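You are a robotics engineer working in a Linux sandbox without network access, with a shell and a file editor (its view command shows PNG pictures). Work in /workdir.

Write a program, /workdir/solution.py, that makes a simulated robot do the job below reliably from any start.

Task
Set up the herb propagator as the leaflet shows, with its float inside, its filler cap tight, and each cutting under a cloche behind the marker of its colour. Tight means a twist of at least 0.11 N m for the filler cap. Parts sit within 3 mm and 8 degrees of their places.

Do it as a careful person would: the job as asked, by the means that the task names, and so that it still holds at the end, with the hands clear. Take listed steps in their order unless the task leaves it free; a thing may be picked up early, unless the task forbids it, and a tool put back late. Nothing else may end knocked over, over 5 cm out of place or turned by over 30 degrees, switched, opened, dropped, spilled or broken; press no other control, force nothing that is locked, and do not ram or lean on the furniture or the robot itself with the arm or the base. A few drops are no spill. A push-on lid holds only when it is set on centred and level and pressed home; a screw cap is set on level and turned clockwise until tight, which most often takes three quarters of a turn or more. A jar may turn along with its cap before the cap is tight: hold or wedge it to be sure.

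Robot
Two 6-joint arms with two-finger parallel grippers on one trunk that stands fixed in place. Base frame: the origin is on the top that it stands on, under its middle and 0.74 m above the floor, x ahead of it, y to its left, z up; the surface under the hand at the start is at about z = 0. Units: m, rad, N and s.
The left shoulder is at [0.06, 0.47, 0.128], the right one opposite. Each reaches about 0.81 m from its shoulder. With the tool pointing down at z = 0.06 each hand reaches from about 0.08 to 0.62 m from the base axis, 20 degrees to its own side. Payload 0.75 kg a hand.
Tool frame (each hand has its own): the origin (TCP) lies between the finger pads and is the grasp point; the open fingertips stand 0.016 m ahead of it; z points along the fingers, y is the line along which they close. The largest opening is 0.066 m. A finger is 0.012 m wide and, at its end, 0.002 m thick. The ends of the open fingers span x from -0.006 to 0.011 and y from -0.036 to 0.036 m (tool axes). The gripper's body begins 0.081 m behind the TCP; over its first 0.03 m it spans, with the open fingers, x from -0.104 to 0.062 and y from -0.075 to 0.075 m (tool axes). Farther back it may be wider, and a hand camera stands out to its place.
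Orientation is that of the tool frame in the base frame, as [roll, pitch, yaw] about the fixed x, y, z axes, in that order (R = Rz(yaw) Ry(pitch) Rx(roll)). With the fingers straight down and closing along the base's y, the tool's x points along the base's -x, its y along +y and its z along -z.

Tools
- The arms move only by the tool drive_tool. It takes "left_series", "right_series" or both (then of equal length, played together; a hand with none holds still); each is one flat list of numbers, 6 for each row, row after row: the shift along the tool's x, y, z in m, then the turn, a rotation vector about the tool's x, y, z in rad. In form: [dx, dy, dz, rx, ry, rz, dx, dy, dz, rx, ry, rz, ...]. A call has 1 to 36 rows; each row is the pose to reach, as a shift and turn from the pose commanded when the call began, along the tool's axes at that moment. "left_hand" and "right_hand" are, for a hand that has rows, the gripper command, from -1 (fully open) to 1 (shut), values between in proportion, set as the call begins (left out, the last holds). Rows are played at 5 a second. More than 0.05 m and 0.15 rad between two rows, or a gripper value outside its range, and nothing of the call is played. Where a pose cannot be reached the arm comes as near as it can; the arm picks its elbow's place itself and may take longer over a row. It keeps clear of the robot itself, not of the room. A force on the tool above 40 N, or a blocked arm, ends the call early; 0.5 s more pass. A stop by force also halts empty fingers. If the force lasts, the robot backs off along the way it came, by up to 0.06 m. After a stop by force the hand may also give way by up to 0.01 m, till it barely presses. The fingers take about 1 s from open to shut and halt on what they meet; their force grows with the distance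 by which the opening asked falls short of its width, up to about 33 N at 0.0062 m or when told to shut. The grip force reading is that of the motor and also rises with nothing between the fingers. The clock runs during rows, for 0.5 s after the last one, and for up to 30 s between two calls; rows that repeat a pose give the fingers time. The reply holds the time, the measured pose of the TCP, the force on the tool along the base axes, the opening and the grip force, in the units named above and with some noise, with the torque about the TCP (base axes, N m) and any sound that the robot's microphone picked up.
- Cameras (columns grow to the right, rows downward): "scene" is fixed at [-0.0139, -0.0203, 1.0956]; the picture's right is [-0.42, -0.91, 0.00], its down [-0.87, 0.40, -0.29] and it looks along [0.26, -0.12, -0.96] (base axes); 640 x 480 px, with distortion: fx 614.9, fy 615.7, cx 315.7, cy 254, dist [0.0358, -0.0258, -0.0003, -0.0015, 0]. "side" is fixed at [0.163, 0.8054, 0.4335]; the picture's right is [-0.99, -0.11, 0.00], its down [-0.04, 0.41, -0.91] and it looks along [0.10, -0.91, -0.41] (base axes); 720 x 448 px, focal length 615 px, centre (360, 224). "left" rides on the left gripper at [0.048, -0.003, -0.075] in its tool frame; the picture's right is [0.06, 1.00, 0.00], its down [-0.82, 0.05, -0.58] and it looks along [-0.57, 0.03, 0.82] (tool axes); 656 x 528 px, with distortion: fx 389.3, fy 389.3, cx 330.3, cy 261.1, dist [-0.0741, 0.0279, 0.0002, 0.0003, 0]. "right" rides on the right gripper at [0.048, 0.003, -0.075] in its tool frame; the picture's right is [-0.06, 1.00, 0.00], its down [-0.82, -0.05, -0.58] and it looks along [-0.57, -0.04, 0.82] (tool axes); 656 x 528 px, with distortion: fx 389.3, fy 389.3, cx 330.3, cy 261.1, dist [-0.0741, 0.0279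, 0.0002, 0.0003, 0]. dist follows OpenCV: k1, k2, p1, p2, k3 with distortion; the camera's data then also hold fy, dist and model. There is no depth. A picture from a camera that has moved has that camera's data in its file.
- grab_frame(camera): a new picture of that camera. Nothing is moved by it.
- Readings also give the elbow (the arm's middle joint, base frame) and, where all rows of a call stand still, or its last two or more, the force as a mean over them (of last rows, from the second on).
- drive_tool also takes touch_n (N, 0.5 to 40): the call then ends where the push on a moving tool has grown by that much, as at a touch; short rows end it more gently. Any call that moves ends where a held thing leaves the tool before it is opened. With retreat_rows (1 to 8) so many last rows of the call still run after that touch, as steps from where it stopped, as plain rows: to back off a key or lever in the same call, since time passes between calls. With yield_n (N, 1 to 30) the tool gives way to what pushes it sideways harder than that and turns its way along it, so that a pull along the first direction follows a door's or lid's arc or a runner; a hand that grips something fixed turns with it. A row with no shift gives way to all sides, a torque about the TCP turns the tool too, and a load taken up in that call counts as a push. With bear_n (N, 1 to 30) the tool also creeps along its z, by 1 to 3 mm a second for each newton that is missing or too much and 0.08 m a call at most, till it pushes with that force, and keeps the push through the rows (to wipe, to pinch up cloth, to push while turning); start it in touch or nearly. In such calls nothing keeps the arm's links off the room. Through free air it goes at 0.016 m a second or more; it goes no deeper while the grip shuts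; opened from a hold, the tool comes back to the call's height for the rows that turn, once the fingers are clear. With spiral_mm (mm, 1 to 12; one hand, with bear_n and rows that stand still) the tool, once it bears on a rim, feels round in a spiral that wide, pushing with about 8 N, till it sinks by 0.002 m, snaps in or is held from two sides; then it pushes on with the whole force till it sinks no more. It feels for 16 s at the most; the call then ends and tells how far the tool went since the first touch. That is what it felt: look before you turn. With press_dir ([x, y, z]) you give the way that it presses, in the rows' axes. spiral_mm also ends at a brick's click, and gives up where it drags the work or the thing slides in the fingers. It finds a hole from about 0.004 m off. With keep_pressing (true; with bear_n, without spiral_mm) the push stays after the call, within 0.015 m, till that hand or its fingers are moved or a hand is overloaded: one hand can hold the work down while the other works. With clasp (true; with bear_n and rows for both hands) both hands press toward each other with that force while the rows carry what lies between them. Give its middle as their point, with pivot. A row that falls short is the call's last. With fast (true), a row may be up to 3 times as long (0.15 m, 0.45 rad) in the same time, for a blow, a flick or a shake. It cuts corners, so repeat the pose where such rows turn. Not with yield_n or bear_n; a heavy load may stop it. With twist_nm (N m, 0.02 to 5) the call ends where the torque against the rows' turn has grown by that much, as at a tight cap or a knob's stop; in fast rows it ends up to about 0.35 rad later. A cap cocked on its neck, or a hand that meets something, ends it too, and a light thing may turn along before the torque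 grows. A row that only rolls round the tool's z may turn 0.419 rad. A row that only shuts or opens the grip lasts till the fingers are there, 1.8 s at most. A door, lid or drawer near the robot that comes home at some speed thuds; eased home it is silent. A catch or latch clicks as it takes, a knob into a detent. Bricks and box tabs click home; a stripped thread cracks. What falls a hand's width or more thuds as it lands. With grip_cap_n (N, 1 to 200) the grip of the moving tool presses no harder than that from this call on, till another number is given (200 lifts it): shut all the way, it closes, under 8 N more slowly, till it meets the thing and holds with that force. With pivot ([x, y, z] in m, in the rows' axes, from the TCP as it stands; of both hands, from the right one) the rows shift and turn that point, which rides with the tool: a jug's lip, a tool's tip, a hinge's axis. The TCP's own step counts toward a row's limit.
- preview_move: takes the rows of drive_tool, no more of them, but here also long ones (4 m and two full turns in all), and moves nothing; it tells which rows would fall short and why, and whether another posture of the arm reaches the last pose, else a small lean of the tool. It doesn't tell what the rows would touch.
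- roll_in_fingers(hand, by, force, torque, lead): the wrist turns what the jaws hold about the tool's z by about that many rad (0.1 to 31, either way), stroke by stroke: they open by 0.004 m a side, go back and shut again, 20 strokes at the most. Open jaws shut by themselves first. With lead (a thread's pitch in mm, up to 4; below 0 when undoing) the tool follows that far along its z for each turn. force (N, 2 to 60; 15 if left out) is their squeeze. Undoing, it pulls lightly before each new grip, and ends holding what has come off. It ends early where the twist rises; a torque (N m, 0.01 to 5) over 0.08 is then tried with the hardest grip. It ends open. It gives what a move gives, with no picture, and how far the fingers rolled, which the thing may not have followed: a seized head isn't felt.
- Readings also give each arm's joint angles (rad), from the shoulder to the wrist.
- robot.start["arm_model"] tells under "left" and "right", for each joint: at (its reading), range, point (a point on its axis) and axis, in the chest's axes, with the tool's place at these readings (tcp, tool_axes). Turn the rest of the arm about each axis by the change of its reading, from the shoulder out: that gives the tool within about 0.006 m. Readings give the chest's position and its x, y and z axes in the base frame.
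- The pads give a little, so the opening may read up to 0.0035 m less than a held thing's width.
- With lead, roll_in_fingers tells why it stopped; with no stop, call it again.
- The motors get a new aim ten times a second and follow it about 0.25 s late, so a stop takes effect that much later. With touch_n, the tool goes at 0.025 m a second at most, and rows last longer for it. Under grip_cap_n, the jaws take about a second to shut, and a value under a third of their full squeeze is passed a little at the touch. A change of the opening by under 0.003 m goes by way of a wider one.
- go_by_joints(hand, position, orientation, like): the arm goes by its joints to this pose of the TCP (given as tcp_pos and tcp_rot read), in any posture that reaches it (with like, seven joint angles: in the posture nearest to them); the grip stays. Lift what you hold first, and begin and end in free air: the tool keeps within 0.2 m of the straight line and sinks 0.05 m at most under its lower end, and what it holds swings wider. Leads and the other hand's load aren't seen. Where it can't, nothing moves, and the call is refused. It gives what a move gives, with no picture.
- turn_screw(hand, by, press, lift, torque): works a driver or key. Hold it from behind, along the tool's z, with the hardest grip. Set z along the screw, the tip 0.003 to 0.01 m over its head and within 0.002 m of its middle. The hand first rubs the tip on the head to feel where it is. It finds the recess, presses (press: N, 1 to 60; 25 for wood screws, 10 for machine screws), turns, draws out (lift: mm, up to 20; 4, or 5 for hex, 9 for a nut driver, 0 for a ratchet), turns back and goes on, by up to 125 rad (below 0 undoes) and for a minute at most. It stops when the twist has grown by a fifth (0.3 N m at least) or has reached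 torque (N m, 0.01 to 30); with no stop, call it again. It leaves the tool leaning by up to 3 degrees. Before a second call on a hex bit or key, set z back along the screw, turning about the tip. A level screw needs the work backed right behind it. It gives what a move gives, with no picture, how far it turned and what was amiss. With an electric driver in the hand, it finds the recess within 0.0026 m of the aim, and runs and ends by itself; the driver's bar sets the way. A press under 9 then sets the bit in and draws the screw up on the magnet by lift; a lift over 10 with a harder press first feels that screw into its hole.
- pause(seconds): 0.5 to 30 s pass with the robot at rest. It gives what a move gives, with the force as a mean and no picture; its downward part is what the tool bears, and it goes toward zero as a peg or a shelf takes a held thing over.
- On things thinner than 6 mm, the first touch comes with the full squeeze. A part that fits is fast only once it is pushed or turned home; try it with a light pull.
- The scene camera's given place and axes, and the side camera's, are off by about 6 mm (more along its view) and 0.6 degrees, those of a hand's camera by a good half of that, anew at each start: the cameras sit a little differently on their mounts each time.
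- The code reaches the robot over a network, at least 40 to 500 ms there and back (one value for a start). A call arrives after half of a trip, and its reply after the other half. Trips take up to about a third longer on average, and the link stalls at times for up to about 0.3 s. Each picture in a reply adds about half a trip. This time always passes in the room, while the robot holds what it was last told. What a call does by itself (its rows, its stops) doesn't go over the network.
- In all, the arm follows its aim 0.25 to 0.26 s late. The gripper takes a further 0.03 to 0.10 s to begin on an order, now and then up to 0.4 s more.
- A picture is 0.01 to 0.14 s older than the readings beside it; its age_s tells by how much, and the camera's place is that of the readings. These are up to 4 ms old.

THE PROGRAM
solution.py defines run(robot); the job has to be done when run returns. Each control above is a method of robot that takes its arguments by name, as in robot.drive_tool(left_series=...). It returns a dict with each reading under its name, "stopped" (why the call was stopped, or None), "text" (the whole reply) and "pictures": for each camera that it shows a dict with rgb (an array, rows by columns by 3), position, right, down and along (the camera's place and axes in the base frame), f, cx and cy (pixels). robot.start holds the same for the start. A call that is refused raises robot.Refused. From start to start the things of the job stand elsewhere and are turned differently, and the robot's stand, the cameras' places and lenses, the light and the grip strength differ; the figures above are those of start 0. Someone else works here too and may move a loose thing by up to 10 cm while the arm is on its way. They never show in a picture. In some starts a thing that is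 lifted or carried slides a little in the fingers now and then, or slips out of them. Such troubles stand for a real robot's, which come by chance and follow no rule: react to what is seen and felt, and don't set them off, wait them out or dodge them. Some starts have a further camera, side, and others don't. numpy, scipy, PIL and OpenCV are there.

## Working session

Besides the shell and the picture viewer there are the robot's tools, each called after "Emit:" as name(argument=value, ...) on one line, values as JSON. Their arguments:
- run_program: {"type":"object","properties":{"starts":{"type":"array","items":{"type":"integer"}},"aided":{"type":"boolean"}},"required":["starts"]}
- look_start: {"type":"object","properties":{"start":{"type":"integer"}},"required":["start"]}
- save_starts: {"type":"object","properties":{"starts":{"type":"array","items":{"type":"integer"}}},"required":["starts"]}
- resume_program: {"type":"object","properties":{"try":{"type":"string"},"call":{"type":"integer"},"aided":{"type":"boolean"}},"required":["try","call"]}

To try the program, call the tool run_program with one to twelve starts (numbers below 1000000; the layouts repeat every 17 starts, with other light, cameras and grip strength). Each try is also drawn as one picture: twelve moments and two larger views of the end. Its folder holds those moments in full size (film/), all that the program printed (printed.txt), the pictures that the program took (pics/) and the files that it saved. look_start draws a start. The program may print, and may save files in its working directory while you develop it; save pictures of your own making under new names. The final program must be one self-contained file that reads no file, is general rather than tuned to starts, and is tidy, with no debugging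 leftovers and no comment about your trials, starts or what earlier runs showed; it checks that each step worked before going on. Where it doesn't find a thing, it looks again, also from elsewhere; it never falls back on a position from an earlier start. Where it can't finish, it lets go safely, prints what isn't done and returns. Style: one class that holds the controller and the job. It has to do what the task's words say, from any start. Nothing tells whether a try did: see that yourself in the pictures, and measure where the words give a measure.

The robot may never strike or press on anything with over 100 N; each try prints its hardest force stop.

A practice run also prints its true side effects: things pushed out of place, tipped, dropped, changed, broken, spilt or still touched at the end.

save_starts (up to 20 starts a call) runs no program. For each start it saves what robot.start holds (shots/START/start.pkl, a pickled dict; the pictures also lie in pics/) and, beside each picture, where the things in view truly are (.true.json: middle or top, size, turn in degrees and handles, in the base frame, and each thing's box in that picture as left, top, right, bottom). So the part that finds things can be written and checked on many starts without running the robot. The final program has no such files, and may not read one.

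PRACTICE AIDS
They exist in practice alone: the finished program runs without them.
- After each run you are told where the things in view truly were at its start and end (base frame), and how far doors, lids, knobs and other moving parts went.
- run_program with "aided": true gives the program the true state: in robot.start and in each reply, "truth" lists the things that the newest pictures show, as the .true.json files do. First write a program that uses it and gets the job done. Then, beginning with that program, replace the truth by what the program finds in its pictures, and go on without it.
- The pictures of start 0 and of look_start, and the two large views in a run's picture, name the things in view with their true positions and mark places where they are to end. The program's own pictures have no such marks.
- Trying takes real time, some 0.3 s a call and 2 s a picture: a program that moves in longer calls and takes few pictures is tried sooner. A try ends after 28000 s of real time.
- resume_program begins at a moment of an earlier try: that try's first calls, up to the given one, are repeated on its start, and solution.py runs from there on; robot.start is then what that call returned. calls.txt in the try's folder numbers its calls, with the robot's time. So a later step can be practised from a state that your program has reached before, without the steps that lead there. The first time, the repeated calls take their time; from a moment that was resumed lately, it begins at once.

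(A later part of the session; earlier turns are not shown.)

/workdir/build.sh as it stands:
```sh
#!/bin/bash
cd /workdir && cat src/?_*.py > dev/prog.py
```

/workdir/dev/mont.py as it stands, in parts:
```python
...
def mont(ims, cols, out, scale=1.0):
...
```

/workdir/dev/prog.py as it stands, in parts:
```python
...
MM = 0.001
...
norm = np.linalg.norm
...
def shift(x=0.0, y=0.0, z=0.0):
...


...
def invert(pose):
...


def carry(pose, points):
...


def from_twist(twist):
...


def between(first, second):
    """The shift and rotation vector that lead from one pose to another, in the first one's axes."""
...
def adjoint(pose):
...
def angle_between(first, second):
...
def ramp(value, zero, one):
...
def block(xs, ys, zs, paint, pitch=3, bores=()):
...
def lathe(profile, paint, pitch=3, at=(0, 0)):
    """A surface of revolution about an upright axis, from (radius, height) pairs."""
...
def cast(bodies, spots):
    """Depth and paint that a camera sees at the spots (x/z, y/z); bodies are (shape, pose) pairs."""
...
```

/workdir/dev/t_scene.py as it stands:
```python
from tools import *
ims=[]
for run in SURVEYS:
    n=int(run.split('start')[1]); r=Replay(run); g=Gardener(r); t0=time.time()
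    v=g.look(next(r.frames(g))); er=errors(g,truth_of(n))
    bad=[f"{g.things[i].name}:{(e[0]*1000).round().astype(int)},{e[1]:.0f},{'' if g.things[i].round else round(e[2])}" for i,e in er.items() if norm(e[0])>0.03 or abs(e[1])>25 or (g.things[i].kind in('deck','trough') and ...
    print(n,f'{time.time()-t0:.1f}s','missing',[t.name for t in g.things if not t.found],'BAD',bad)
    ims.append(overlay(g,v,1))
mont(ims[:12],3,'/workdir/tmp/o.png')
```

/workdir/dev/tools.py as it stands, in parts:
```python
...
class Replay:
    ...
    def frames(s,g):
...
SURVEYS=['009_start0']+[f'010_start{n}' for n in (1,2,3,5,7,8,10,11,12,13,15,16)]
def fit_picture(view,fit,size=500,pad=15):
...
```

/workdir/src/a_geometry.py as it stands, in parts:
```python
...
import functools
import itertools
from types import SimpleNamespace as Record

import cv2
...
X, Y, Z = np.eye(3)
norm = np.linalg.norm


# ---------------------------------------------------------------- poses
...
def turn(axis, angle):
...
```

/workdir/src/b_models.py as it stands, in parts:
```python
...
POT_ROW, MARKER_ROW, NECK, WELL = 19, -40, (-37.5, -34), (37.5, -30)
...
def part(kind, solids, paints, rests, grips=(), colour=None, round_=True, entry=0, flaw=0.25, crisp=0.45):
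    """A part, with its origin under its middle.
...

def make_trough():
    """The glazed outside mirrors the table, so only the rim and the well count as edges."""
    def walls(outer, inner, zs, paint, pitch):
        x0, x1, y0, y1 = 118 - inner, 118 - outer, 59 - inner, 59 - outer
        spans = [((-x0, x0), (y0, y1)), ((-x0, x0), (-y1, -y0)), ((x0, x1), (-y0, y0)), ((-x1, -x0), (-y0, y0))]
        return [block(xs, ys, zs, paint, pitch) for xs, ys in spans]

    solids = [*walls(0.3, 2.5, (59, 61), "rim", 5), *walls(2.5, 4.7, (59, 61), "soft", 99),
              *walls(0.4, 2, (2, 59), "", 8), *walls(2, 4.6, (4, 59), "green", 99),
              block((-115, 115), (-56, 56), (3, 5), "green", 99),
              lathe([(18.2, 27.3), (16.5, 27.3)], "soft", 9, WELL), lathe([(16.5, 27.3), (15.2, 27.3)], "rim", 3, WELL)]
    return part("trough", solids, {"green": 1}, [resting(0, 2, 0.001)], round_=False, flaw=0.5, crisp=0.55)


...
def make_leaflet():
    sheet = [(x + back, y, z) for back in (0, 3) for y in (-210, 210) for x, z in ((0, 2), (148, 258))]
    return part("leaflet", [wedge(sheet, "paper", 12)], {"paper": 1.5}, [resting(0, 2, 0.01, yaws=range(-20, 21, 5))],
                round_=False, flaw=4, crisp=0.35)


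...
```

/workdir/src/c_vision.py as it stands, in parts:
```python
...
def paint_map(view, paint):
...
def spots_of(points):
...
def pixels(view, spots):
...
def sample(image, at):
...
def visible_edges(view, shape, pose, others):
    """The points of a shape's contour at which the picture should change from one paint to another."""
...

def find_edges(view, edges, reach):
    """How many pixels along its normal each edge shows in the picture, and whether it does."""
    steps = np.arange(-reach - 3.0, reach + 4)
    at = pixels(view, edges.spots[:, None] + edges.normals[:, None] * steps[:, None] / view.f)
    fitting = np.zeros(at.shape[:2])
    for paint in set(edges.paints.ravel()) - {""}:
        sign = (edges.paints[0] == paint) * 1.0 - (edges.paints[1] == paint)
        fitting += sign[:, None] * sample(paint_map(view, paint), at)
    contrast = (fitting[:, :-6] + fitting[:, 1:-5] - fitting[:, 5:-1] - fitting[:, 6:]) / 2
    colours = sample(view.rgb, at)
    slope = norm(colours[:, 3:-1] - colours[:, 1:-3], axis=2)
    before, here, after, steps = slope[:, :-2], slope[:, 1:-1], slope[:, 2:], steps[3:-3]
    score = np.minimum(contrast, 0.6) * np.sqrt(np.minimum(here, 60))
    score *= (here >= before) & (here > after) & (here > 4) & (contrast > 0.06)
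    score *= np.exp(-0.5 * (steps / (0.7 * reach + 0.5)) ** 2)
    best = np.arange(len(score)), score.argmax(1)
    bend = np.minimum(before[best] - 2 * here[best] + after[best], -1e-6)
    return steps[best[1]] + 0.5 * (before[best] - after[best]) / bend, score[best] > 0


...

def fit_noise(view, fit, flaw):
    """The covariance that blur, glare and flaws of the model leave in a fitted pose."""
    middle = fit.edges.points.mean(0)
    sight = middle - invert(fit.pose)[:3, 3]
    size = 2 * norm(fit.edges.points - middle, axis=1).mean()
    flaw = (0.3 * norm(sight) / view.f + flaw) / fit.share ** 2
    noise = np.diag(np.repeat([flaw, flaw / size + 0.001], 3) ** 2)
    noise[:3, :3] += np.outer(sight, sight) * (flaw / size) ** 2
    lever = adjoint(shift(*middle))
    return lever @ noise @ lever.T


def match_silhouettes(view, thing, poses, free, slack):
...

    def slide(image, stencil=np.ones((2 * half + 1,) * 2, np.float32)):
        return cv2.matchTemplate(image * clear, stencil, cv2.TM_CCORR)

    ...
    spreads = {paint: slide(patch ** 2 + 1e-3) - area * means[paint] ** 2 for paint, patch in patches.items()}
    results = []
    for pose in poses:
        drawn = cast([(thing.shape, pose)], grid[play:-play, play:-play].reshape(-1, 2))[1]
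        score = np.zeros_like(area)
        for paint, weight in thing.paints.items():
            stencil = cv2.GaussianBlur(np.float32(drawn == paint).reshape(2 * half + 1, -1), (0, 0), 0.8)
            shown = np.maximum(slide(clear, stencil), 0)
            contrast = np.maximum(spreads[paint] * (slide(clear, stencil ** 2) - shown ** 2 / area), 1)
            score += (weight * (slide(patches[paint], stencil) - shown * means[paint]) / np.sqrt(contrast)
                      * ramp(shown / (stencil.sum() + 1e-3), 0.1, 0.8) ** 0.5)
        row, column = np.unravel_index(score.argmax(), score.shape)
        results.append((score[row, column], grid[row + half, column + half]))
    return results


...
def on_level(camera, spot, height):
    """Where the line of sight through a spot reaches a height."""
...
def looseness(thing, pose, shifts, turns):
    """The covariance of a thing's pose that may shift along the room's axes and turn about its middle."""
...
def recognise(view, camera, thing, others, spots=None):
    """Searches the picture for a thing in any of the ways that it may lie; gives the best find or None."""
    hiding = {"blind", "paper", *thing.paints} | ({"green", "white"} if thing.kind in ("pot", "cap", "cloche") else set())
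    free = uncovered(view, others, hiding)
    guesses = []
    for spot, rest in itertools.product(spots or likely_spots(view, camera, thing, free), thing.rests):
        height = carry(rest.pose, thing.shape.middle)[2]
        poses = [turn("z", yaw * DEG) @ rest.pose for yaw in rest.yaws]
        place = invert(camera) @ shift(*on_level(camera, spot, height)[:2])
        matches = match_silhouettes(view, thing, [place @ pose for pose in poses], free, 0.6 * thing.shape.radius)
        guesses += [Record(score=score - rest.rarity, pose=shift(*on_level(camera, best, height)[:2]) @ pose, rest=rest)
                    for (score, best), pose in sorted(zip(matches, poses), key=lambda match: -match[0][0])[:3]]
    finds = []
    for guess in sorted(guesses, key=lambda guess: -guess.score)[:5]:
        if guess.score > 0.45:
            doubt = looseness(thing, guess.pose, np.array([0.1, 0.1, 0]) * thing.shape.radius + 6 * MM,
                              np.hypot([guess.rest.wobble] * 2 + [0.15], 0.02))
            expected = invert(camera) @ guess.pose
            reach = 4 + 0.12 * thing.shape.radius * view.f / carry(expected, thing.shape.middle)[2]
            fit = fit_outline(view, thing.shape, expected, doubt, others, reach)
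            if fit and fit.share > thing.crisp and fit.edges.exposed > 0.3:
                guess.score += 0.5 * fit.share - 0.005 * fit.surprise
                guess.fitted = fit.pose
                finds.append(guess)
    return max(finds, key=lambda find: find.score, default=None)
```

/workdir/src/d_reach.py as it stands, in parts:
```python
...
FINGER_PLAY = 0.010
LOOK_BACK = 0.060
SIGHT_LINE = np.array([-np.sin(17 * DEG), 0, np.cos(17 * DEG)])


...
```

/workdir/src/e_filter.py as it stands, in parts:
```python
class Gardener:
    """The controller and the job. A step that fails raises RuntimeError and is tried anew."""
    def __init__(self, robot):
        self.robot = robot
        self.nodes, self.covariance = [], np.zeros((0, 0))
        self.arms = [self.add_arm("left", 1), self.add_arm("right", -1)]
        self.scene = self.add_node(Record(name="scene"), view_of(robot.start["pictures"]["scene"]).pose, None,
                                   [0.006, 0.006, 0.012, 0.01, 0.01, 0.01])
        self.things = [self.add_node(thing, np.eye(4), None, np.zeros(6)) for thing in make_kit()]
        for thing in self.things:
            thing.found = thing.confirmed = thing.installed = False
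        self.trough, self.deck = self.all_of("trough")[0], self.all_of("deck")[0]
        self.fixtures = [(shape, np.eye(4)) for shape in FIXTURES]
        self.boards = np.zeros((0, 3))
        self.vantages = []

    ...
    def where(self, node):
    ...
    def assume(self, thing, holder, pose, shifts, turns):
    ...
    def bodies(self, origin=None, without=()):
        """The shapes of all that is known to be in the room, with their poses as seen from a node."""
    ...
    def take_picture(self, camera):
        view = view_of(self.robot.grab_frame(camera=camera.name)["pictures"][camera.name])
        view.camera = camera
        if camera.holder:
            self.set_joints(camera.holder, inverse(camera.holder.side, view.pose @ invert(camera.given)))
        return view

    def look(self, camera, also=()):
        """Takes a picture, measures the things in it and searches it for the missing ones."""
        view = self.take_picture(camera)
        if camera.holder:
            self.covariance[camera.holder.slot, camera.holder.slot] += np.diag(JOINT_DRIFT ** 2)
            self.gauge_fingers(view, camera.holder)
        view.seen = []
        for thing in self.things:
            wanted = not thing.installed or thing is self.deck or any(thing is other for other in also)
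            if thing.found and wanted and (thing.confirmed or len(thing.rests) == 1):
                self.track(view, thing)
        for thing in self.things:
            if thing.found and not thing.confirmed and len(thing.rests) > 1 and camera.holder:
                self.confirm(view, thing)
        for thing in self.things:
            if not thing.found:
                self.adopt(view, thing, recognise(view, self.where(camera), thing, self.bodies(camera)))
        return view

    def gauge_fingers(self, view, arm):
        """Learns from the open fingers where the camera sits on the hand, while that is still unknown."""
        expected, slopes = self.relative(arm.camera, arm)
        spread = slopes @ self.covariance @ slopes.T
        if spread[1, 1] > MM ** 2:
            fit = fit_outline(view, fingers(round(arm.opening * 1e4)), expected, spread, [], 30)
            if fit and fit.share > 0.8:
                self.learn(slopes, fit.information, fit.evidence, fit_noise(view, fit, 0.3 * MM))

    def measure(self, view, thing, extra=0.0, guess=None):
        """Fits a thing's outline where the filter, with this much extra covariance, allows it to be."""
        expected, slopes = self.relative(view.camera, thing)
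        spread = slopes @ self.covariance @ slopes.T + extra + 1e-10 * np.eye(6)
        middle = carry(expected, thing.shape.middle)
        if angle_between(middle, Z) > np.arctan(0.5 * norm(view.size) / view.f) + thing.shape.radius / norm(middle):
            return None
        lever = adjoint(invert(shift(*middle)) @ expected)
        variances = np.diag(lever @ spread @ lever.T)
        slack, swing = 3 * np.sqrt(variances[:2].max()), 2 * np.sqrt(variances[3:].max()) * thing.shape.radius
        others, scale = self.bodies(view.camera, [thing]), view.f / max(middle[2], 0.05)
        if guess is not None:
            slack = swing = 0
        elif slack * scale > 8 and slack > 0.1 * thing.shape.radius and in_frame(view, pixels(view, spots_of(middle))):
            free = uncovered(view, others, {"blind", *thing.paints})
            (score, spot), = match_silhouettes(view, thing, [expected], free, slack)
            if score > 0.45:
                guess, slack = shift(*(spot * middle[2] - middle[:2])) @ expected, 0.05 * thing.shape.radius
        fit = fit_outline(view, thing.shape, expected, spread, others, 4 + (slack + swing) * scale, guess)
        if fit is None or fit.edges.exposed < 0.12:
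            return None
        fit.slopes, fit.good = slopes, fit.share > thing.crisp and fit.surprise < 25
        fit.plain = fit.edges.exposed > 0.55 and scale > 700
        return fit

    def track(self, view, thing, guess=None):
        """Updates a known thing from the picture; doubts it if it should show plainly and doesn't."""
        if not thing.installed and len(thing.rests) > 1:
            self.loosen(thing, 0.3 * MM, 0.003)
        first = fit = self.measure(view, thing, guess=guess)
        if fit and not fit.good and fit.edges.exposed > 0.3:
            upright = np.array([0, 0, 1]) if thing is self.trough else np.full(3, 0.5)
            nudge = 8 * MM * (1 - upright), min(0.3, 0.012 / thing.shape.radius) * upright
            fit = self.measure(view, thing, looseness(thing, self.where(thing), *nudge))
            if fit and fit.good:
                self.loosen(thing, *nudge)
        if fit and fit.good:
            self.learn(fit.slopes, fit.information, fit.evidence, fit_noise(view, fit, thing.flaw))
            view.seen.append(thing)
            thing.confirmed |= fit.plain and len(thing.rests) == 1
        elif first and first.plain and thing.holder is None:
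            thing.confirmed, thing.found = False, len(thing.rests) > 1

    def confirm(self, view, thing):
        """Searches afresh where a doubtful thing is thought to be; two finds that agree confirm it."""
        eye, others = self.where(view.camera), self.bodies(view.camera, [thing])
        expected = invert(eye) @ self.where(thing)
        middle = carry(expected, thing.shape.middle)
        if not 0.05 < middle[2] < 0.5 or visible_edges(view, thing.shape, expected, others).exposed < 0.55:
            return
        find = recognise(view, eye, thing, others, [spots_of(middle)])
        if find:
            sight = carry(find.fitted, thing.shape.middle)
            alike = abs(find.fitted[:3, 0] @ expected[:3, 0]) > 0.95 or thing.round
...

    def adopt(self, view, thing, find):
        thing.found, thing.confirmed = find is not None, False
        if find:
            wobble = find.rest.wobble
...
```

View /workdir/tmp/o.png

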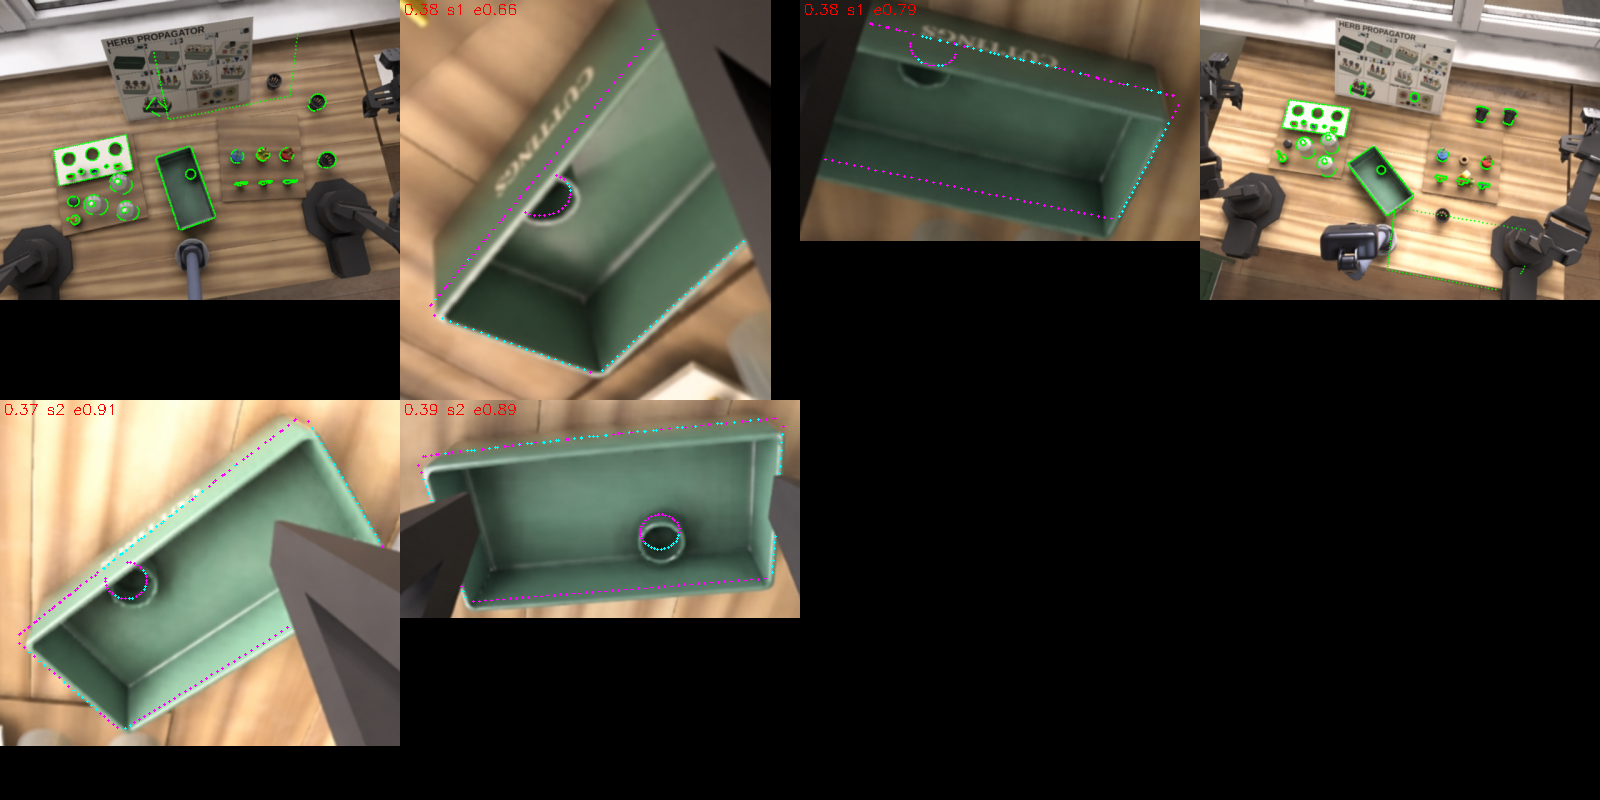

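```bash
cd /workdir && python3 - <<'E'
p='/workdir/src/c_vision.py'; s=open(p).read()
a=s.index("def find_edges"); b=s.index("def fit_noise")
s=s[:a]+'''def sidedness(view, edges, at):
    """For each edge, how much more the pixels in its row of `at` look like its first side than its second."""
    signs = {paint: (edges.paints[0] == paint) * 1.0 - (edges.paints[1] == paint) for paint in np.unique(edges.paints)}
    return sum(sign[:, None] * sample(paint_map(view, paint), at) for paint, sign in signs.items())


def slide_edges(view, edges, reach):
    """The shift, of up to `reach` pixels, that sets most of the edges on a fitting change of colour."""
    steps = np.linspace(-reach, reach, min(2 * int(reach) + 1, 41))
    shifts = np.array(list(itertools.product(steps, steps)))
    votes = 0
    for across in (1.2, 1.5 + reach / 12):
        first, second = [sidedness(view, edges, pixels(view, edges.spots + edges.normals * side / view.f)[:, None] + shifts)
                         for side in (-across, across)]
        votes = votes + np.clip(first - second, -0.1, 0.3).mean(0)
    return shifts[np.argmax(votes * (1 - 0.15 * (shifts ** 2).sum(1) / reach ** 2))]


def find_edges(view, edges, reach):
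    """How many pixels along its normal each edge shows in the picture, and whether it does."""
    steps = np.arange(-reach - 3.0, reach + 4)
    at = pixels(view, edges.spots[:, None] + edges.normals[:, None] * steps[:, None] / view.f)
    fitting = sidedness(view, edges, at)
    contrast = (fitting[:, :-6] + fitting[:, 1:-5] - fitting[:, 5:-1] - fitting[:, 6:]) / 2
    colours = sample(view.rgb, at)
    slope = norm(colours[:, 3:-1] - colours[:, 1:-3], axis=2)
    before, here, after, steps = slope[:, :-2], slope[:, 1:-1], slope[:, 2:], steps[3:-3]
    score = np.minimum(contrast, 0.6) * np.sqrt(np.minimum(here, 60))
    score *= (here >= before) & (here > after) & (here > 4) & (contrast > 0.06)
    score *= np.exp(-0.5 * (steps / (0.7 * reach + 0.5)) ** 2)
    best = np.arange(len(score)), score.argmax(1)
    bend = np.minimum(before[best] - 2 * here[best] + after[best], -1e-6)
    return steps[best[1]] + 0.5 * (before[best] - after[best]) / bend, score[best] > 0


def snap_outline(view, shape, pose, expected, prior, others, reach):
    """Moves a shape from a pose before the camera until its edges lie on the picture's nearby ones."""
    for span in [span for span in (16, 10, 6, 4) if span <= reach] + [3, 3]:
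        edges = visible_edges(view, shape, pose, others)
        if len(edges.points) < 12:
            return None
        offset, found = find_edges(view, edges, span)
        target = (edges.spots * edges.normals).sum(1) + offset / view.f
        for scale in np.array([2, 2, 1, 1]) * max(span / 5, 0.7):
            seen = carry(pose, edges.points)
            level = (spots_of(seen) * edges.normals).sum(1)
            miss = (target - level) * view.f
            pull = (np.c_[edges.normals, -level] / seen[:, 2:] * view.f) @ pose[:3, :3]
            slopes = np.c_[pull, np.cross(edges.points, pull)]
            weight = found / (1 + (miss / scale) ** 2) ** 2 / (2 * scale) ** 2
            information = slopes.T @ (slopes * weight[:, None])
            push = slopes.T @ (weight * miss) - prior @ between(expected, pose)
            pose = pose @ from_twist(np.linalg.solve(information + prior, push))
    change = between(expected, pose)
    matched = found & (np.abs(miss) < max(1.2, 0.5 * MM * view.f / seen[:, 2].mean()))
    return Record(pose=pose, information=information, evidence=(information + prior) @ change, edges=edges,
                  surprise=change @ prior @ change, matched=matched, share=matched.mean())


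def fit_outline(view, shape, expected, spread, others, guess=None):
    """Fits a shape that is expected at a pose with a covariance; None if too little of it is in sight."""
    reaches = [4]
    if guess is None:
        middle = carry(expected, shape.middle)
        lever, scale = adjoint(invert(shift(*middle)) @ expected), view.f / max(middle[2], 0.06)
        variances = np.diag(lever @ spread @ lever.T)
        slack, swing = scale * np.sqrt([9 * variances[:2].max(), 4 * variances[3:].max() * shape.radius ** 2])
        guess, edges = expected, visible_edges(view, shape, expected, others)
        if len(edges.points) < 12:
            return None
        if slack > 3:
            guess = shift(*slide_edges(view, edges, min(slack, 70)) / scale) @ expected
        if swing > 2:
            reaches.append(4 + swing)
    fits = [snap_outline(view, shape, guess, expected, np.linalg.inv(spread), others, reach) for reach in reaches]
    return max(filter(None, fits), key=lambda fit: fit.share - 0.005 * fit.surprise, default=None)


'''+s[b:]
s=s.replace('''            contrast = np.maximum(spreads[paint] * (slide(clear, stencil ** 2) - shown ** 2 / area), 1)
            score += (weight * (slide(patches[paint], stencil) - shown * means[paint]) / np.sqrt(contrast)
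                      * ramp(shown / (stencil.sum() + 1e-3), 0.1, 0.8) ** 0.5)
''','''            spread = np.maximum(slide(clear, stencil ** 2) - shown ** 2 / area, 0.5)
            common = slide(patches[paint], stencil) - shown * means[paint]
            score += (weight * common / np.sqrt(np.maximum(spread * spreads[paint], 1))
                      * ramp(common / spread, 0, 0.25) * ramp(shown / (stencil.sum() + 1e-3), 0.1, 0.8) ** 0.5)
''')
s=s.replace('''            expected = invert(camera) @ guess.pose
            reach = 4 + 0.12 * thing.shape.radius * view.f / carry(expected, thing.shape.middle)[2]
            fit = fit_outline(view, thing.shape, expected, doubt, others, reach)
''','''            fit = fit_outline(view, thing.shape, invert(camera) @ guess.pose, doubt, others)
''').replace("np.array([0.1, 0.1, 0]) * thing.shape.radius + 6 * MM","[0.05 * thing.shape.radius] * 2 + [6 * MM]").replace("[0.15], 0.02)","[0.1], 0.02)")
open(p,'w').write(s)
p='/workdir/src/e_filter.py'; s=open(p).read()
a=s.index("        lever = adjoint(invert(shift(*middle)) @ expected)"); b=s.index("        if fit is None or fit.edges.exposed < 0.12")
s=s[:a]+"        fit = fit_outline(view, thing.shape, expected, spread, self.bodies(view.camera, [thing]), guess)\n"+s[b:]
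s=s.replace("fit.edges.exposed > 0.55 and scale > 700","fit.edges.exposed > 0.55 and middle[2] < 0.5").replace("expected, spread, [], 30)","expected, spread, [])")
open(p,'w').write(s)
E
./build.sh; cd dev; export OMP_NUM_THREADS=1 OPENBLAS_NUM_THREADS=1; python3 t_scene.py 2>&1 | grep -v "\[\] BAD \[\]"; python3 t_survey.py 2>&1 | tail -14
python3 - <<'E'
from tools import *
for run in ['009_start0','010_start1','010_start5','010_start13']:
    r=Replay(run); g=Gardener(r); cam=next(r.frames(g)); v=g.take_picture(cam); t=g.things[0]; eye=g.where(cam); o=g.bodies(cam)
    old=prog.fit_outline
    def spy(view,shape,exp,*a):
        f=old(view,shape,exp,*a); print('   ',(eye@exp)[:2,3],f and (round(float(f.share),2),round(float(f.edges.exposed),2),(eye@f.pose)[:3,3])); return f
    prog.fit_outline=spy; print(run); f=recognise(v,eye,t,o); prog.fit_outline=old
E
```

```text
0 7.1s missing ['leaflet', 'cloche'] BAD ['yellow cutting:[ 28 -24  -5],4,']
1 6.5s missing ['leaflet'] BAD []
3 4.1s missing ['blue marker'] BAD ['red cutting:[  8  11 -26],101,']
5 5.9s missing [] BAD ['cloche:[ 34 -10 -18],90,']
7 5.6s missing [] BAD ['yellow cutting:[ 21  -9 -13],37,']
10 5.5s missing ['cloche'] BAD []
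12 5.2s missing [] BAD ['red cutting:[ -1  12 -26],102,']
13 6.0s missing ['leaflet'] BAD ['blue cutting:[  9   3 -26],101,', 'cloche:[ 12  14 -18],90,']
16 4.8s missing [] BAD ['trough:[8 4 0],0,-180']
0 14s [ 3. -2. -1.] missing [] unconf ['pot', 'cloche'] BAD []
1 13s [-4. -2.  0.] missing ['leaflet', 'trough'] unconf [] BAD []
2 11s [ 2. -2. -0.] missing [] unconf ['deck', 'pot'] BAD []
3 11s [0. 2. 1.] missing [] unconf ['cap'] BAD []
5 13s [-2. -5.  1.] missing [] unconf ['trough', 'yellow cutting', 'cap'] BAD ['trough:[10 -2 -1],0,180', 'float:[ 5  2 -3],1,', 'yellow cutting:[-7  2 -7],1,', 'cloche:[ 5  1 -2],0,', 'cap:[ 6  2 -5],0,']
7 11s [-1. -0.  0.] missing [] unconf [] BAD []
8 10s [-6.  0. -0.] missing [] unconf [] BAD []
10 11s [ 2. -2. -1.] missing [] unconf ['pot'] BAD []
11 9s [-1. -1. -1.] missing [] unconf ['float'] BAD ['trough:[ 4 -3  1],0,0']
12 10s [2. 2. 0.] missing [] unconf ['pot'] BAD []
13 12s [ 3.  1. -0.] missing ['yellow marker'] unconf [] BAD []
15 11s [ 4. -2. -0.] missing [] unconf ['pot'] BAD []
16 11s [-5.  0. -1.] missing [] unconf [] BAD []
009_start0
    [ 0.423 -0.01 ] (0.15, 0.77, array([ 0.416, -0.029, -0.001]))
    [ 0.421 -0.004] (0.12, 0.74, array([ 0.413, -0.011, -0.001]))
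    [ 0.448 -0.053] (0.17, 0.67, array([ 0.46 , -0.069,  0.   ]))
    [ 0.45  -0.059] (0.15, 0.69, array([ 0.456, -0.078, -0.   ]))
    [0.42  0.002] (0.14, 0.72, array([ 0.411, -0.005, -0.   ]))
010_start1
    [ 0.445 -0.21 ] (0.13, 0.73, array([ 0.448, -0.194,  0.   ]))
    [ 0.444 -0.203] (0.17, 0.67, array([ 0.462, -0.221,  0.001]))
    [ 0.447 -0.216] (0.1, 0.75, array([ 0.451, -0.205,  0.   ]))
010_start5
    [0.513 0.021] (0.47, 0.53, array([ 0.523,  0.058, -0.001]))
    [0.512 0.028] (1.0, 0.51, array([0.532, 0.064, 0.006]))
    [0.531 0.063] (0.96, 0.51, array([0.533, 0.064, 0.003]))
    [-0.085 -0.262] (0.22, 0.78, array([-0.067, -0.261,  0.001]))
    [-0.085 -0.255] (0.44, 0.78, array([-0.074, -0.254, -0.   ]))
010_start13
    [0.45  0.089] (0.17, 0.65, array([0.447, 0.092, 0.   ]))
    [0.427 0.09 ] (0.14, 0.68, array([ 0.428,  0.094, -0.001]))
    [0.425 0.096] (0.14, 0.66, array([0.427, 0.102, 0.   ]))
    [0.449 0.059] (0.12, 0.69, array([0.452, 0.067, 0.   ]))
    [0.426 0.06 ] (0.14, 0.69, array([ 0.425,  0.065, -0.001]))
```

```bash
cd /workdir && python3 - <<'E'
p='/workdir/src/b_models.py'; s=open(p).read()
a=s.index("def make_trough"); b=s.index('    return part("trough"')
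s=s[:a]+'''def make_trough():
    """The glazed walls mirror the table, so only the rim's own contour and the well count as edges."""
    def walls(inset, zs, paint, pitch):
        x0, x1, y0, y1 = 113 + inset, 118 - inset, 54 + inset, 59 - inset
        spans = [((-x0, x0), (y0, y1)), ((-x0, x0), (-y1, -y0)), ((x0, x1), (-y0, y0)), ((-x1, -x0), (-y0, y0))]
        return [block(xs, ys, zs, paint, pitch) for xs, ys in spans]

    solids = [*walls(0.3, (59, 61), "rim", 5), *walls(0.35, (2, 59), "soft", 8),
              block((-115, 115), (-56, 56), (3, 5), "green", 99),
              lathe([(18.2, 27.3), (16.5, 27.3)], "soft", 9, WELL),
              lathe([(16.5, 27.3), (15.2, 27.3)], "rim", 2, WELL)]
'''+s[b:]
s=s.replace('{"paper": 1.5}','{"paper": 1.2}').replace("flaw=4, crisp=0.35","flaw=4, crisp=0.6")
open(p,'w').write(s)
p='/workdir/src/c_vision.py'; s=open(p).read()
a=s.index("    def slide(image, stencil="); b=s.index("        row, column = np.unravel_index(score.argmax()")
s=s[:a]+'''    def slide(image, stencil):
        return cv2.matchTemplate(image * clear, stencil, cv2.TM_CCORR)

    patches = {paint: cv2.GaussianBlur(sample(paint_map(view, paint), at), (0, 0), 0.8) for paint in thing.paints}
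    results = []
    for pose in poses:
        drawn = cast([(thing.shape, pose)], grid[play:-play, play:-play].reshape(-1, 2))[1].reshape(2 * half + 1, -1)
        window = cv2.dilate(np.float32(drawn != ""), np.ones((13, 13)))
        area, score = slide(clear, window) + 1e-3, 0
        for paint, weight in thing.paints.items():
            stencil = cv2.GaussianBlur(np.float32((drawn == paint) | (drawn == "soft")), (0, 0), 0.8)
            shown, mean = np.maximum(slide(clear, stencil), 0), slide(patches[paint], window) / area
            spread = np.maximum(slide(clear, stencil ** 2) - shown ** 2 / area, 0.5)
            scatter = np.maximum(slide(patches[paint] ** 2, window) - area * mean ** 2, 0.1)
            common = slide(patches[paint], stencil) - shown * mean
            score = score + (weight * common / np.sqrt(spread * scatter) * ramp(common / spread, 0, 0.25)
                             * ramp(shown / (stencil.sum() + 1e-3), 0.1, 0.8) ** 0.5)
'''+s[b:]
open(p,'w').write(s)
p='/workdir/src/e_filter.py'; s=open(p).read()
s=s.replace("thing.confirmed, thing.found = False, len(thing.rests) > 1","thing.confirmed, thing.found = False, thing.confirmed or len(thing.rests) > 1")
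open(p,'w').write(s)
E
./build.sh; cd dev; export OMP_NUM_THREADS=1 OPENBLAS_NUM_THREADS=1; python3 t_scene.py 2>&1 | grep -v "\[\] BAD \[\]"; python3 t_survey.py 2>&1 | tail -14
cat > t_rim2.py <<'E'
from tools import *
D=pickle.load(open('/workdir/tmp/v004.pkl','rb')); t=make_trough()
for run,(views,deck,trough) in D.items():
    V=[v for v in views[24:54] if v.name=='left']
    T=trough.copy(); T[2,3]=deck[2,3]-.030
    for it in range(3):
        E=[];S=[]
        for v in V:
            v.rgb=v.rgb.astype(np.float32)
            f=fit_outline(v,t.shape,invert(v.eye)@T,looseness(t,T,[.004,.004,.002],[.005,.005,.02]),v.others)
            E.append(between(T@shift(z=.06),v.eye@f.pose@shift(z=.06))); S.append(f.share)
        T=T@shift(z=.06)@from_twist(np.median(E,0))@shift(z=-.06)
    print('  ',run,'share',np.mean(S).round(2),np.min(S).round(2),'sd',np.std(E,0)*1e3,'z',(T[2,3]-deck[2,3]+.03)*1e3)
E
python3 t_rim2.py
```

```text
0 10.5s missing ['leaflet', 'cloche'] BAD ['yellow cutting:[ 28 -26  -5],5,']
1 9.4s missing ['leaflet'] BAD []
3 6.3s missing ['blue marker'] BAD ['trough:[8 6 1],0,-179']
5 9.8s missing ['trough'] BAD []
7 7.8s missing ['trough'] BAD []
8 8.6s missing [] BAD ['trough:[-3  0  0],0,180']
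10 8.7s missing ['cloche'] BAD []
12 8.3s missing ['yellow cutting'] BAD []
13 9.2s missing ['leaflet', 'trough', 'cloche', 'cloche'] BAD ['blue cutting:[  9   0 -26],101,']
0 19s [ 3. -2. -1.] missing [] unconf ['pot', 'cloche'] BAD []
1 16s [-4. -1.  0.] missing ['leaflet'] unconf [] BAD []
2 14s [ 2. -1.  0.] missing [] unconf ['deck', 'blue cutting', 'pot'] BAD ['blue cutting:[ 19  11 -26],100,']
3 14s [0. 2. 0.] missing [] unconf [] BAD []
5 17s [-4. -3.  0.] missing [] unconf ['yellow cutting', 'pot', 'cloche', 'cap'] BAD ['yellow cutting:[-6  2 -6],0,', 'cloche:[ 4  4 -3],0,', 'cap:[ 5  2 -4],0,']
7 14s [-1.  0.  0.] missing [] unconf [] BAD []
8 13s [-6.  0.  0.] missing [] unconf ['trough'] BAD ['trough:[0 0 0],0,180']
10 15s [ 1. -1. -0.] missing [] unconf ['pot'] BAD []
11 12s [-0. -1. -0.] missing [] unconf ['float', 'pot'] BAD []
12 16s [2. 2. 0.] missing [] unconf ['yellow cutting', 'pot'] BAD ['yellow cutting:[ 1  4 -6],-2,']
13 20s [ 3.  0. -0.] missing ['leaflet'] unconf ['trough', 'yellow cutting', 'cloche'] BAD ['yellow cutting:[-13   3 -26],100,']
15 11s [ 3. -1.  0.] missing [] unconf ['pot'] BAD []
16 12s [-5.  0. -1.] missing [] unconf [] BAD []
   004_start0 share 0.94 0.8 sd [0.411 0.225 0.472 1.685 1.141 1.197] z 0.3751367662349452
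   004_start6 share 0.8 0.73 sd [0.598 0.468 1.237 1.046 1.023 4.214] z -0.0535030108195049
```

```bash
cd /workdir/dev; export OMP_NUM_THREADS=1 OPENBLAS_NUM_THREADS=1; cat > t_rec.py <<'E'
from tools import *
ims=[]
for spec in sys.argv[1:]:
    n,k,name=spec.split(':'); run=[r for r in SURVEYS if r.endswith('start'+n)][0]
    r=Replay(run); g=Gardener(r)
    old,oldm,oldr=prog.fit_outline,prog.match_silhouettes,prog.recognise
    def rec(view,eye,t,*a):
        if t.name.replace(' ','_')!=name or i!=int(k): return oldr(view,eye,t,*a)
        F=[]
        def spy(view,shape,exp,*a):
            f=old(view,shape,exp,*a); P=eye@exp; print('   fit',P[:2,3],round(np.degrees(angle_between(P[:3,2],Z))),f and (round(float(f.share),2),round(float(f.edges.exposed),2),round(f.surprise))); F.append(f); return f
        def spym(*a):
            m=oldm(*a); b=max(m,key=lambda x:x[0]); print('   sil',round(float(b[0]),2),on_level(eye,b[1],t.shape.middle[2])[:2],end=''); return m
        prog.fit_outline,prog.match_silhouettes=spy,spym
        f=oldr(view,eye,t,*a); prog.fit_outline,prog.match_silhouettes=old,oldm
        F=[f for f in F if f]
        if F: ims.append(fit_picture(view,max(F,key=lambda f:f.share),350,25))
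        return f
    prog.recognise=rec; print(spec)
    for i,cam in enumerate(r.frames(g)):
        g.look(cam)
        if i==int(k): break
    prog.recognise=oldr
if ims: mont(ims,4,'/workdir/tmp/o.png')
E
python3 t_rec.py 0:0:leaflet 1:0:leaflet 5:0:trough 7:0:trough
```

```text
0:0:leaflet
   sil 0.74 [ 0.521 -0.034]   sil 0.74 [0.494 0.016]   fit [ 0.448 -0.053] 0 (0.17, 0.67, 2)
   fit [ 0.423 -0.01 ] 0 (0.15, 0.77, 2)
   fit [ 0.45  -0.059] 0 (0.15, 0.69, 2)
   fit [ 0.495 -0.012] 0 (0.27, 0.58, 2)
   fit [ 0.421 -0.004] 0 (0.12, 0.74, 1)
1:0:leaflet
   sil 0.87 [ 0.538 -0.058]   sil 0.44 [0.252 0.242]   fit [ 0.465 -0.039] 0 (0.26, 0.63, 1)
   fit [ 0.463 -0.045] 0 (0.39, 0.6, 1)
   fit [ 0.467 -0.033] 0 (0.21, 0.68, 1)
5:0:trough
   sil 0.99 [0.216 0.032]   fit [0.216 0.032] 0 (0.53, 1.0, 2)
   fit [0.216 0.032] 0 (0.35, 1.0, 1)
   fit [0.216 0.032] 0 (0.23, 1.0, 3)
7:0:trough
   sil 0.96 [ 0.236 -0.027]   sil 0.94 [ 0.24  -0.011]   fit [ 0.236 -0.027] 0 (0.22, 1.0, 17)
   fit [ 0.236 -0.027] 0 (0.33, 1.0, 1)
   fit [ 0.236 -0.027] 0 (0.23, 1.0, 2)
   fit [ 0.24  -0.011] 0 (0.23, 1.0, 11)
   fit [ 0.24  -0.011] 0 (0.35, 1.0, 5)
```

View /workdir/tmp/o.png

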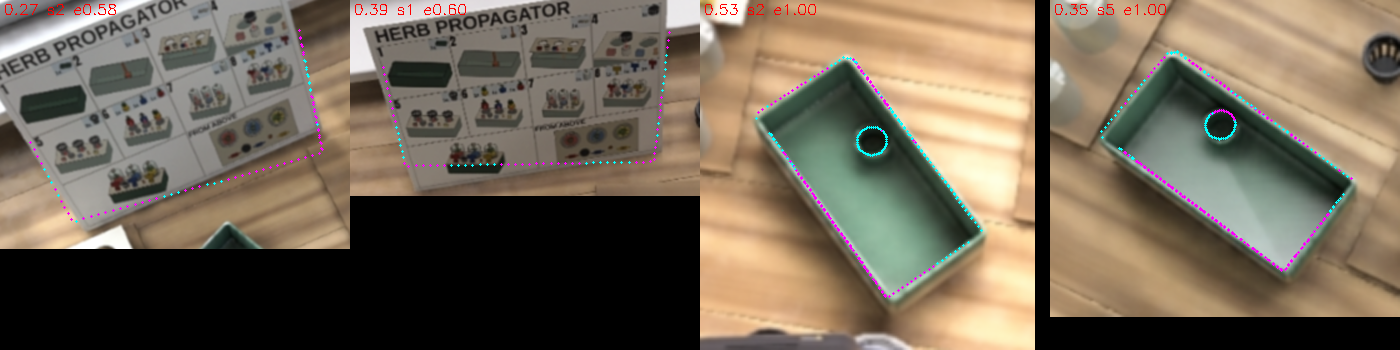

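```bash
cd /workdir && python3 - <<'E'
p='/workdir/src/c_vision.py'; s=open(p).read()
a=s.index("def slide_edges"); b=s.index("def find_edges")
s=s[:a]+'''def slide_edges(view, edges, pose, reach):
    """Shifts a pose by up to `reach` pixels so as to set most edges on a fitting change of colour."""
    seen = carry(pose, edges.points)
    steps = np.linspace(-reach, reach, min(2 * int(reach) + 1, 35))
    shifts = np.array(list(itertools.product(steps, steps)))
    votes = 0
    for across in np.array([1.2, 1.5 + reach / 12]) / view.f:
        first, second = [sidedness(view, edges, pixels(view, spots_of(seen) + edges.normals * side)[:, None] + shifts)
                         for side in (-across, across)]
        votes = votes + np.clip(first - second, -0.1, 0.3).mean(0)
    votes *= 1 - 0.15 * (shifts ** 2).sum(1) / reach ** 2
    return votes.max(), shift(*shifts[votes.argmax()] * seen[:, 2].mean() / view.f) @ pose


'''+s[b:]
s=s.replace('''            guess = shift(*slide_edges(view, edges, min(slack, 70)) / scale) @ expected
''','''            spin = 2 * np.sqrt(spread[5, 5])
            count = min(int(spin * shape.radius * scale / 3), 7)
            poses = [expected @ shift(*shape.middle) @ turn("z", spin * i / max(count, 1)) @ shift(*-shape.middle)
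                     for i in range(-count, count + 1)]
            guess = max((slide_edges(view, edges, pose, min(slack, 70)) for pose in poses), key=first_of)[1]
''')
s=s.replace("fit.share > thing.crisp and fit.edges.exposed > 0.3","fit.share > min(thing.crisp, view.crisp) and fit.edges.exposed > 0.3")
open(p,'w').write(s)
p='/workdir/src/a_geometry.py'; s=open(p).read()
s=s.replace("import itertools\n","import itertools\nimport operator\n").replace("norm = np.linalg.norm\n","norm = np.linalg.norm\nfirst_of = operator.itemgetter(0)\n")
open(p,'w').write(s)
p='/workdir/src/b_models.py'; s=open(p).read()
s=s.replace("yaws=range(-20, 21, 5)","yaws=(-15, 0, 15)")
open(p,'w').write(s)
p='/workdir/src/e_filter.py'; s=open(p).read()
s=s.replace("        view.camera = camera\n","        view.camera, view.crisp, view.seen = camera, 1 if camera.holder else 0.45, []\n").replace("        view.seen = []\n        for thing","        for thing")
s=s.replace("fit.share > thing.crisp and","fit.share > min(thing.crisp, view.crisp) and")
s=s.replace('''        first = fit = self.measure(view, thing, guess=guess)
''','''        first = fit = self.measure(view, thing, guess=guess)
        if fit and thing is self.trough and thing.well_votes < WELL_VOTES:
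            first = fit = self.find_well(view, fit)
''')
s=s.replace("thing.confirmed |= fit.plain and len(thing.rests) == 1","thing.confirmed |= fit.plain and len(thing.rests) == 1")
s=s.replace('''    def confirm(self''','''    def find_well(self, view, fit):
        """Turns the trough's model half round if the pictures show the well at its other end."""
        trough, turned = self.trough, fit.pose @ turn("z", np.pi)
        rival = snap_outline(view, trough.shape, turned, turned, 1e6 * np.eye(6), self.bodies(view.camera, [trough]), 3)
        for sign, one in ((1, fit), (-1, rival or fit)):
            trough.well_votes += sign * np.sum(one.matched[one.edges.points[:, 2] < 0.03] - 0.35)
        if trough.well_votes >= 0:
            return fit
        trough.well_votes *= -1
        self.assume(trough, None, trough.pose @ turn("z", np.pi), [0.02, 0.02, 0.0003], [0.001, 0.001, 0.1])
        return self.measure(view, trough, guess=turned)

    def confirm(self''')
s=s.replace("thing.found, thing.confirmed = find is not None, False\n","thing.found, thing.confirmed, thing.well_votes = find is not None, False, 0\n")
open(p,'w').write(s)
p='/workdir/src/d_reach.py'; s=open(p).read()
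s=s.replace("LOOK_BACK = 0.060\n","LOOK_BACK = 0.060\nWELL_VOTES = 40\n")
open(p,'w').write(s)
E
./build.sh; cd dev; export OMP_NUM_THREADS=1 OPENBLAS_NUM_THREADS=1; python3 t_scene.py 2>&1 | grep -v "\[\] BAD \[\]"; python3 t_survey.py 2>&1 | tail -14
```

```text
0 13.9s missing ['cloche', 'cloche'] BAD ['yellow cutting:[ 24 -26  -5],5,']
3 6.3s missing ['blue marker'] BAD []
5 9.8s missing [] BAD ['cloche:[ 31  -5 -18],90,']
7 9.8s missing ['trough'] BAD []
8 10.0s missing [] BAD ['trough:[-3  0  0],0,180']
10 10.2s missing ['cloche'] BAD []
0 24s [ 2. -3. -1.] missing [] unconf ['pot'] BAD []
1 18s [-5. -1.  0.] missing [] unconf [] BAD []
2 18s [ 1. -1.  0.] missing [] unconf ['deck', 'pot'] BAD []
3 14s [-0.  2.  0.] missing [] unconf [] BAD []
5 23s [-4. -3.  0.] missing [] unconf ['yellow cutting', 'pot', 'cloche', 'cap'] BAD ['yellow cutting:[-6  2 -6],1,', 'cloche:[ 4  4 -3],0,', 'cap:[ 5  2 -4],0,']
7 21s [-1.  0.  1.] missing [] unconf [] BAD []
8 18s [-6.  0.  0.] missing [] unconf [] BAD []
10 19s [ 1. -1. -0.] missing [] unconf ['pot'] BAD []
11 17s [-1. -2. -0.] missing [] unconf ['float', 'pot'] BAD []
12 18s [2. 2. 0.] missing [] unconf ['pot'] BAD []
13 20s [ 3.  0. -0.] missing ['yellow marker'] unconf ['trough'] BAD []
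15 15s [ 3. -2.  0.] missing [] unconf ['pot'] BAD []
16 16s [-5.  0. -1.] missing [] unconf [] BAD []
```

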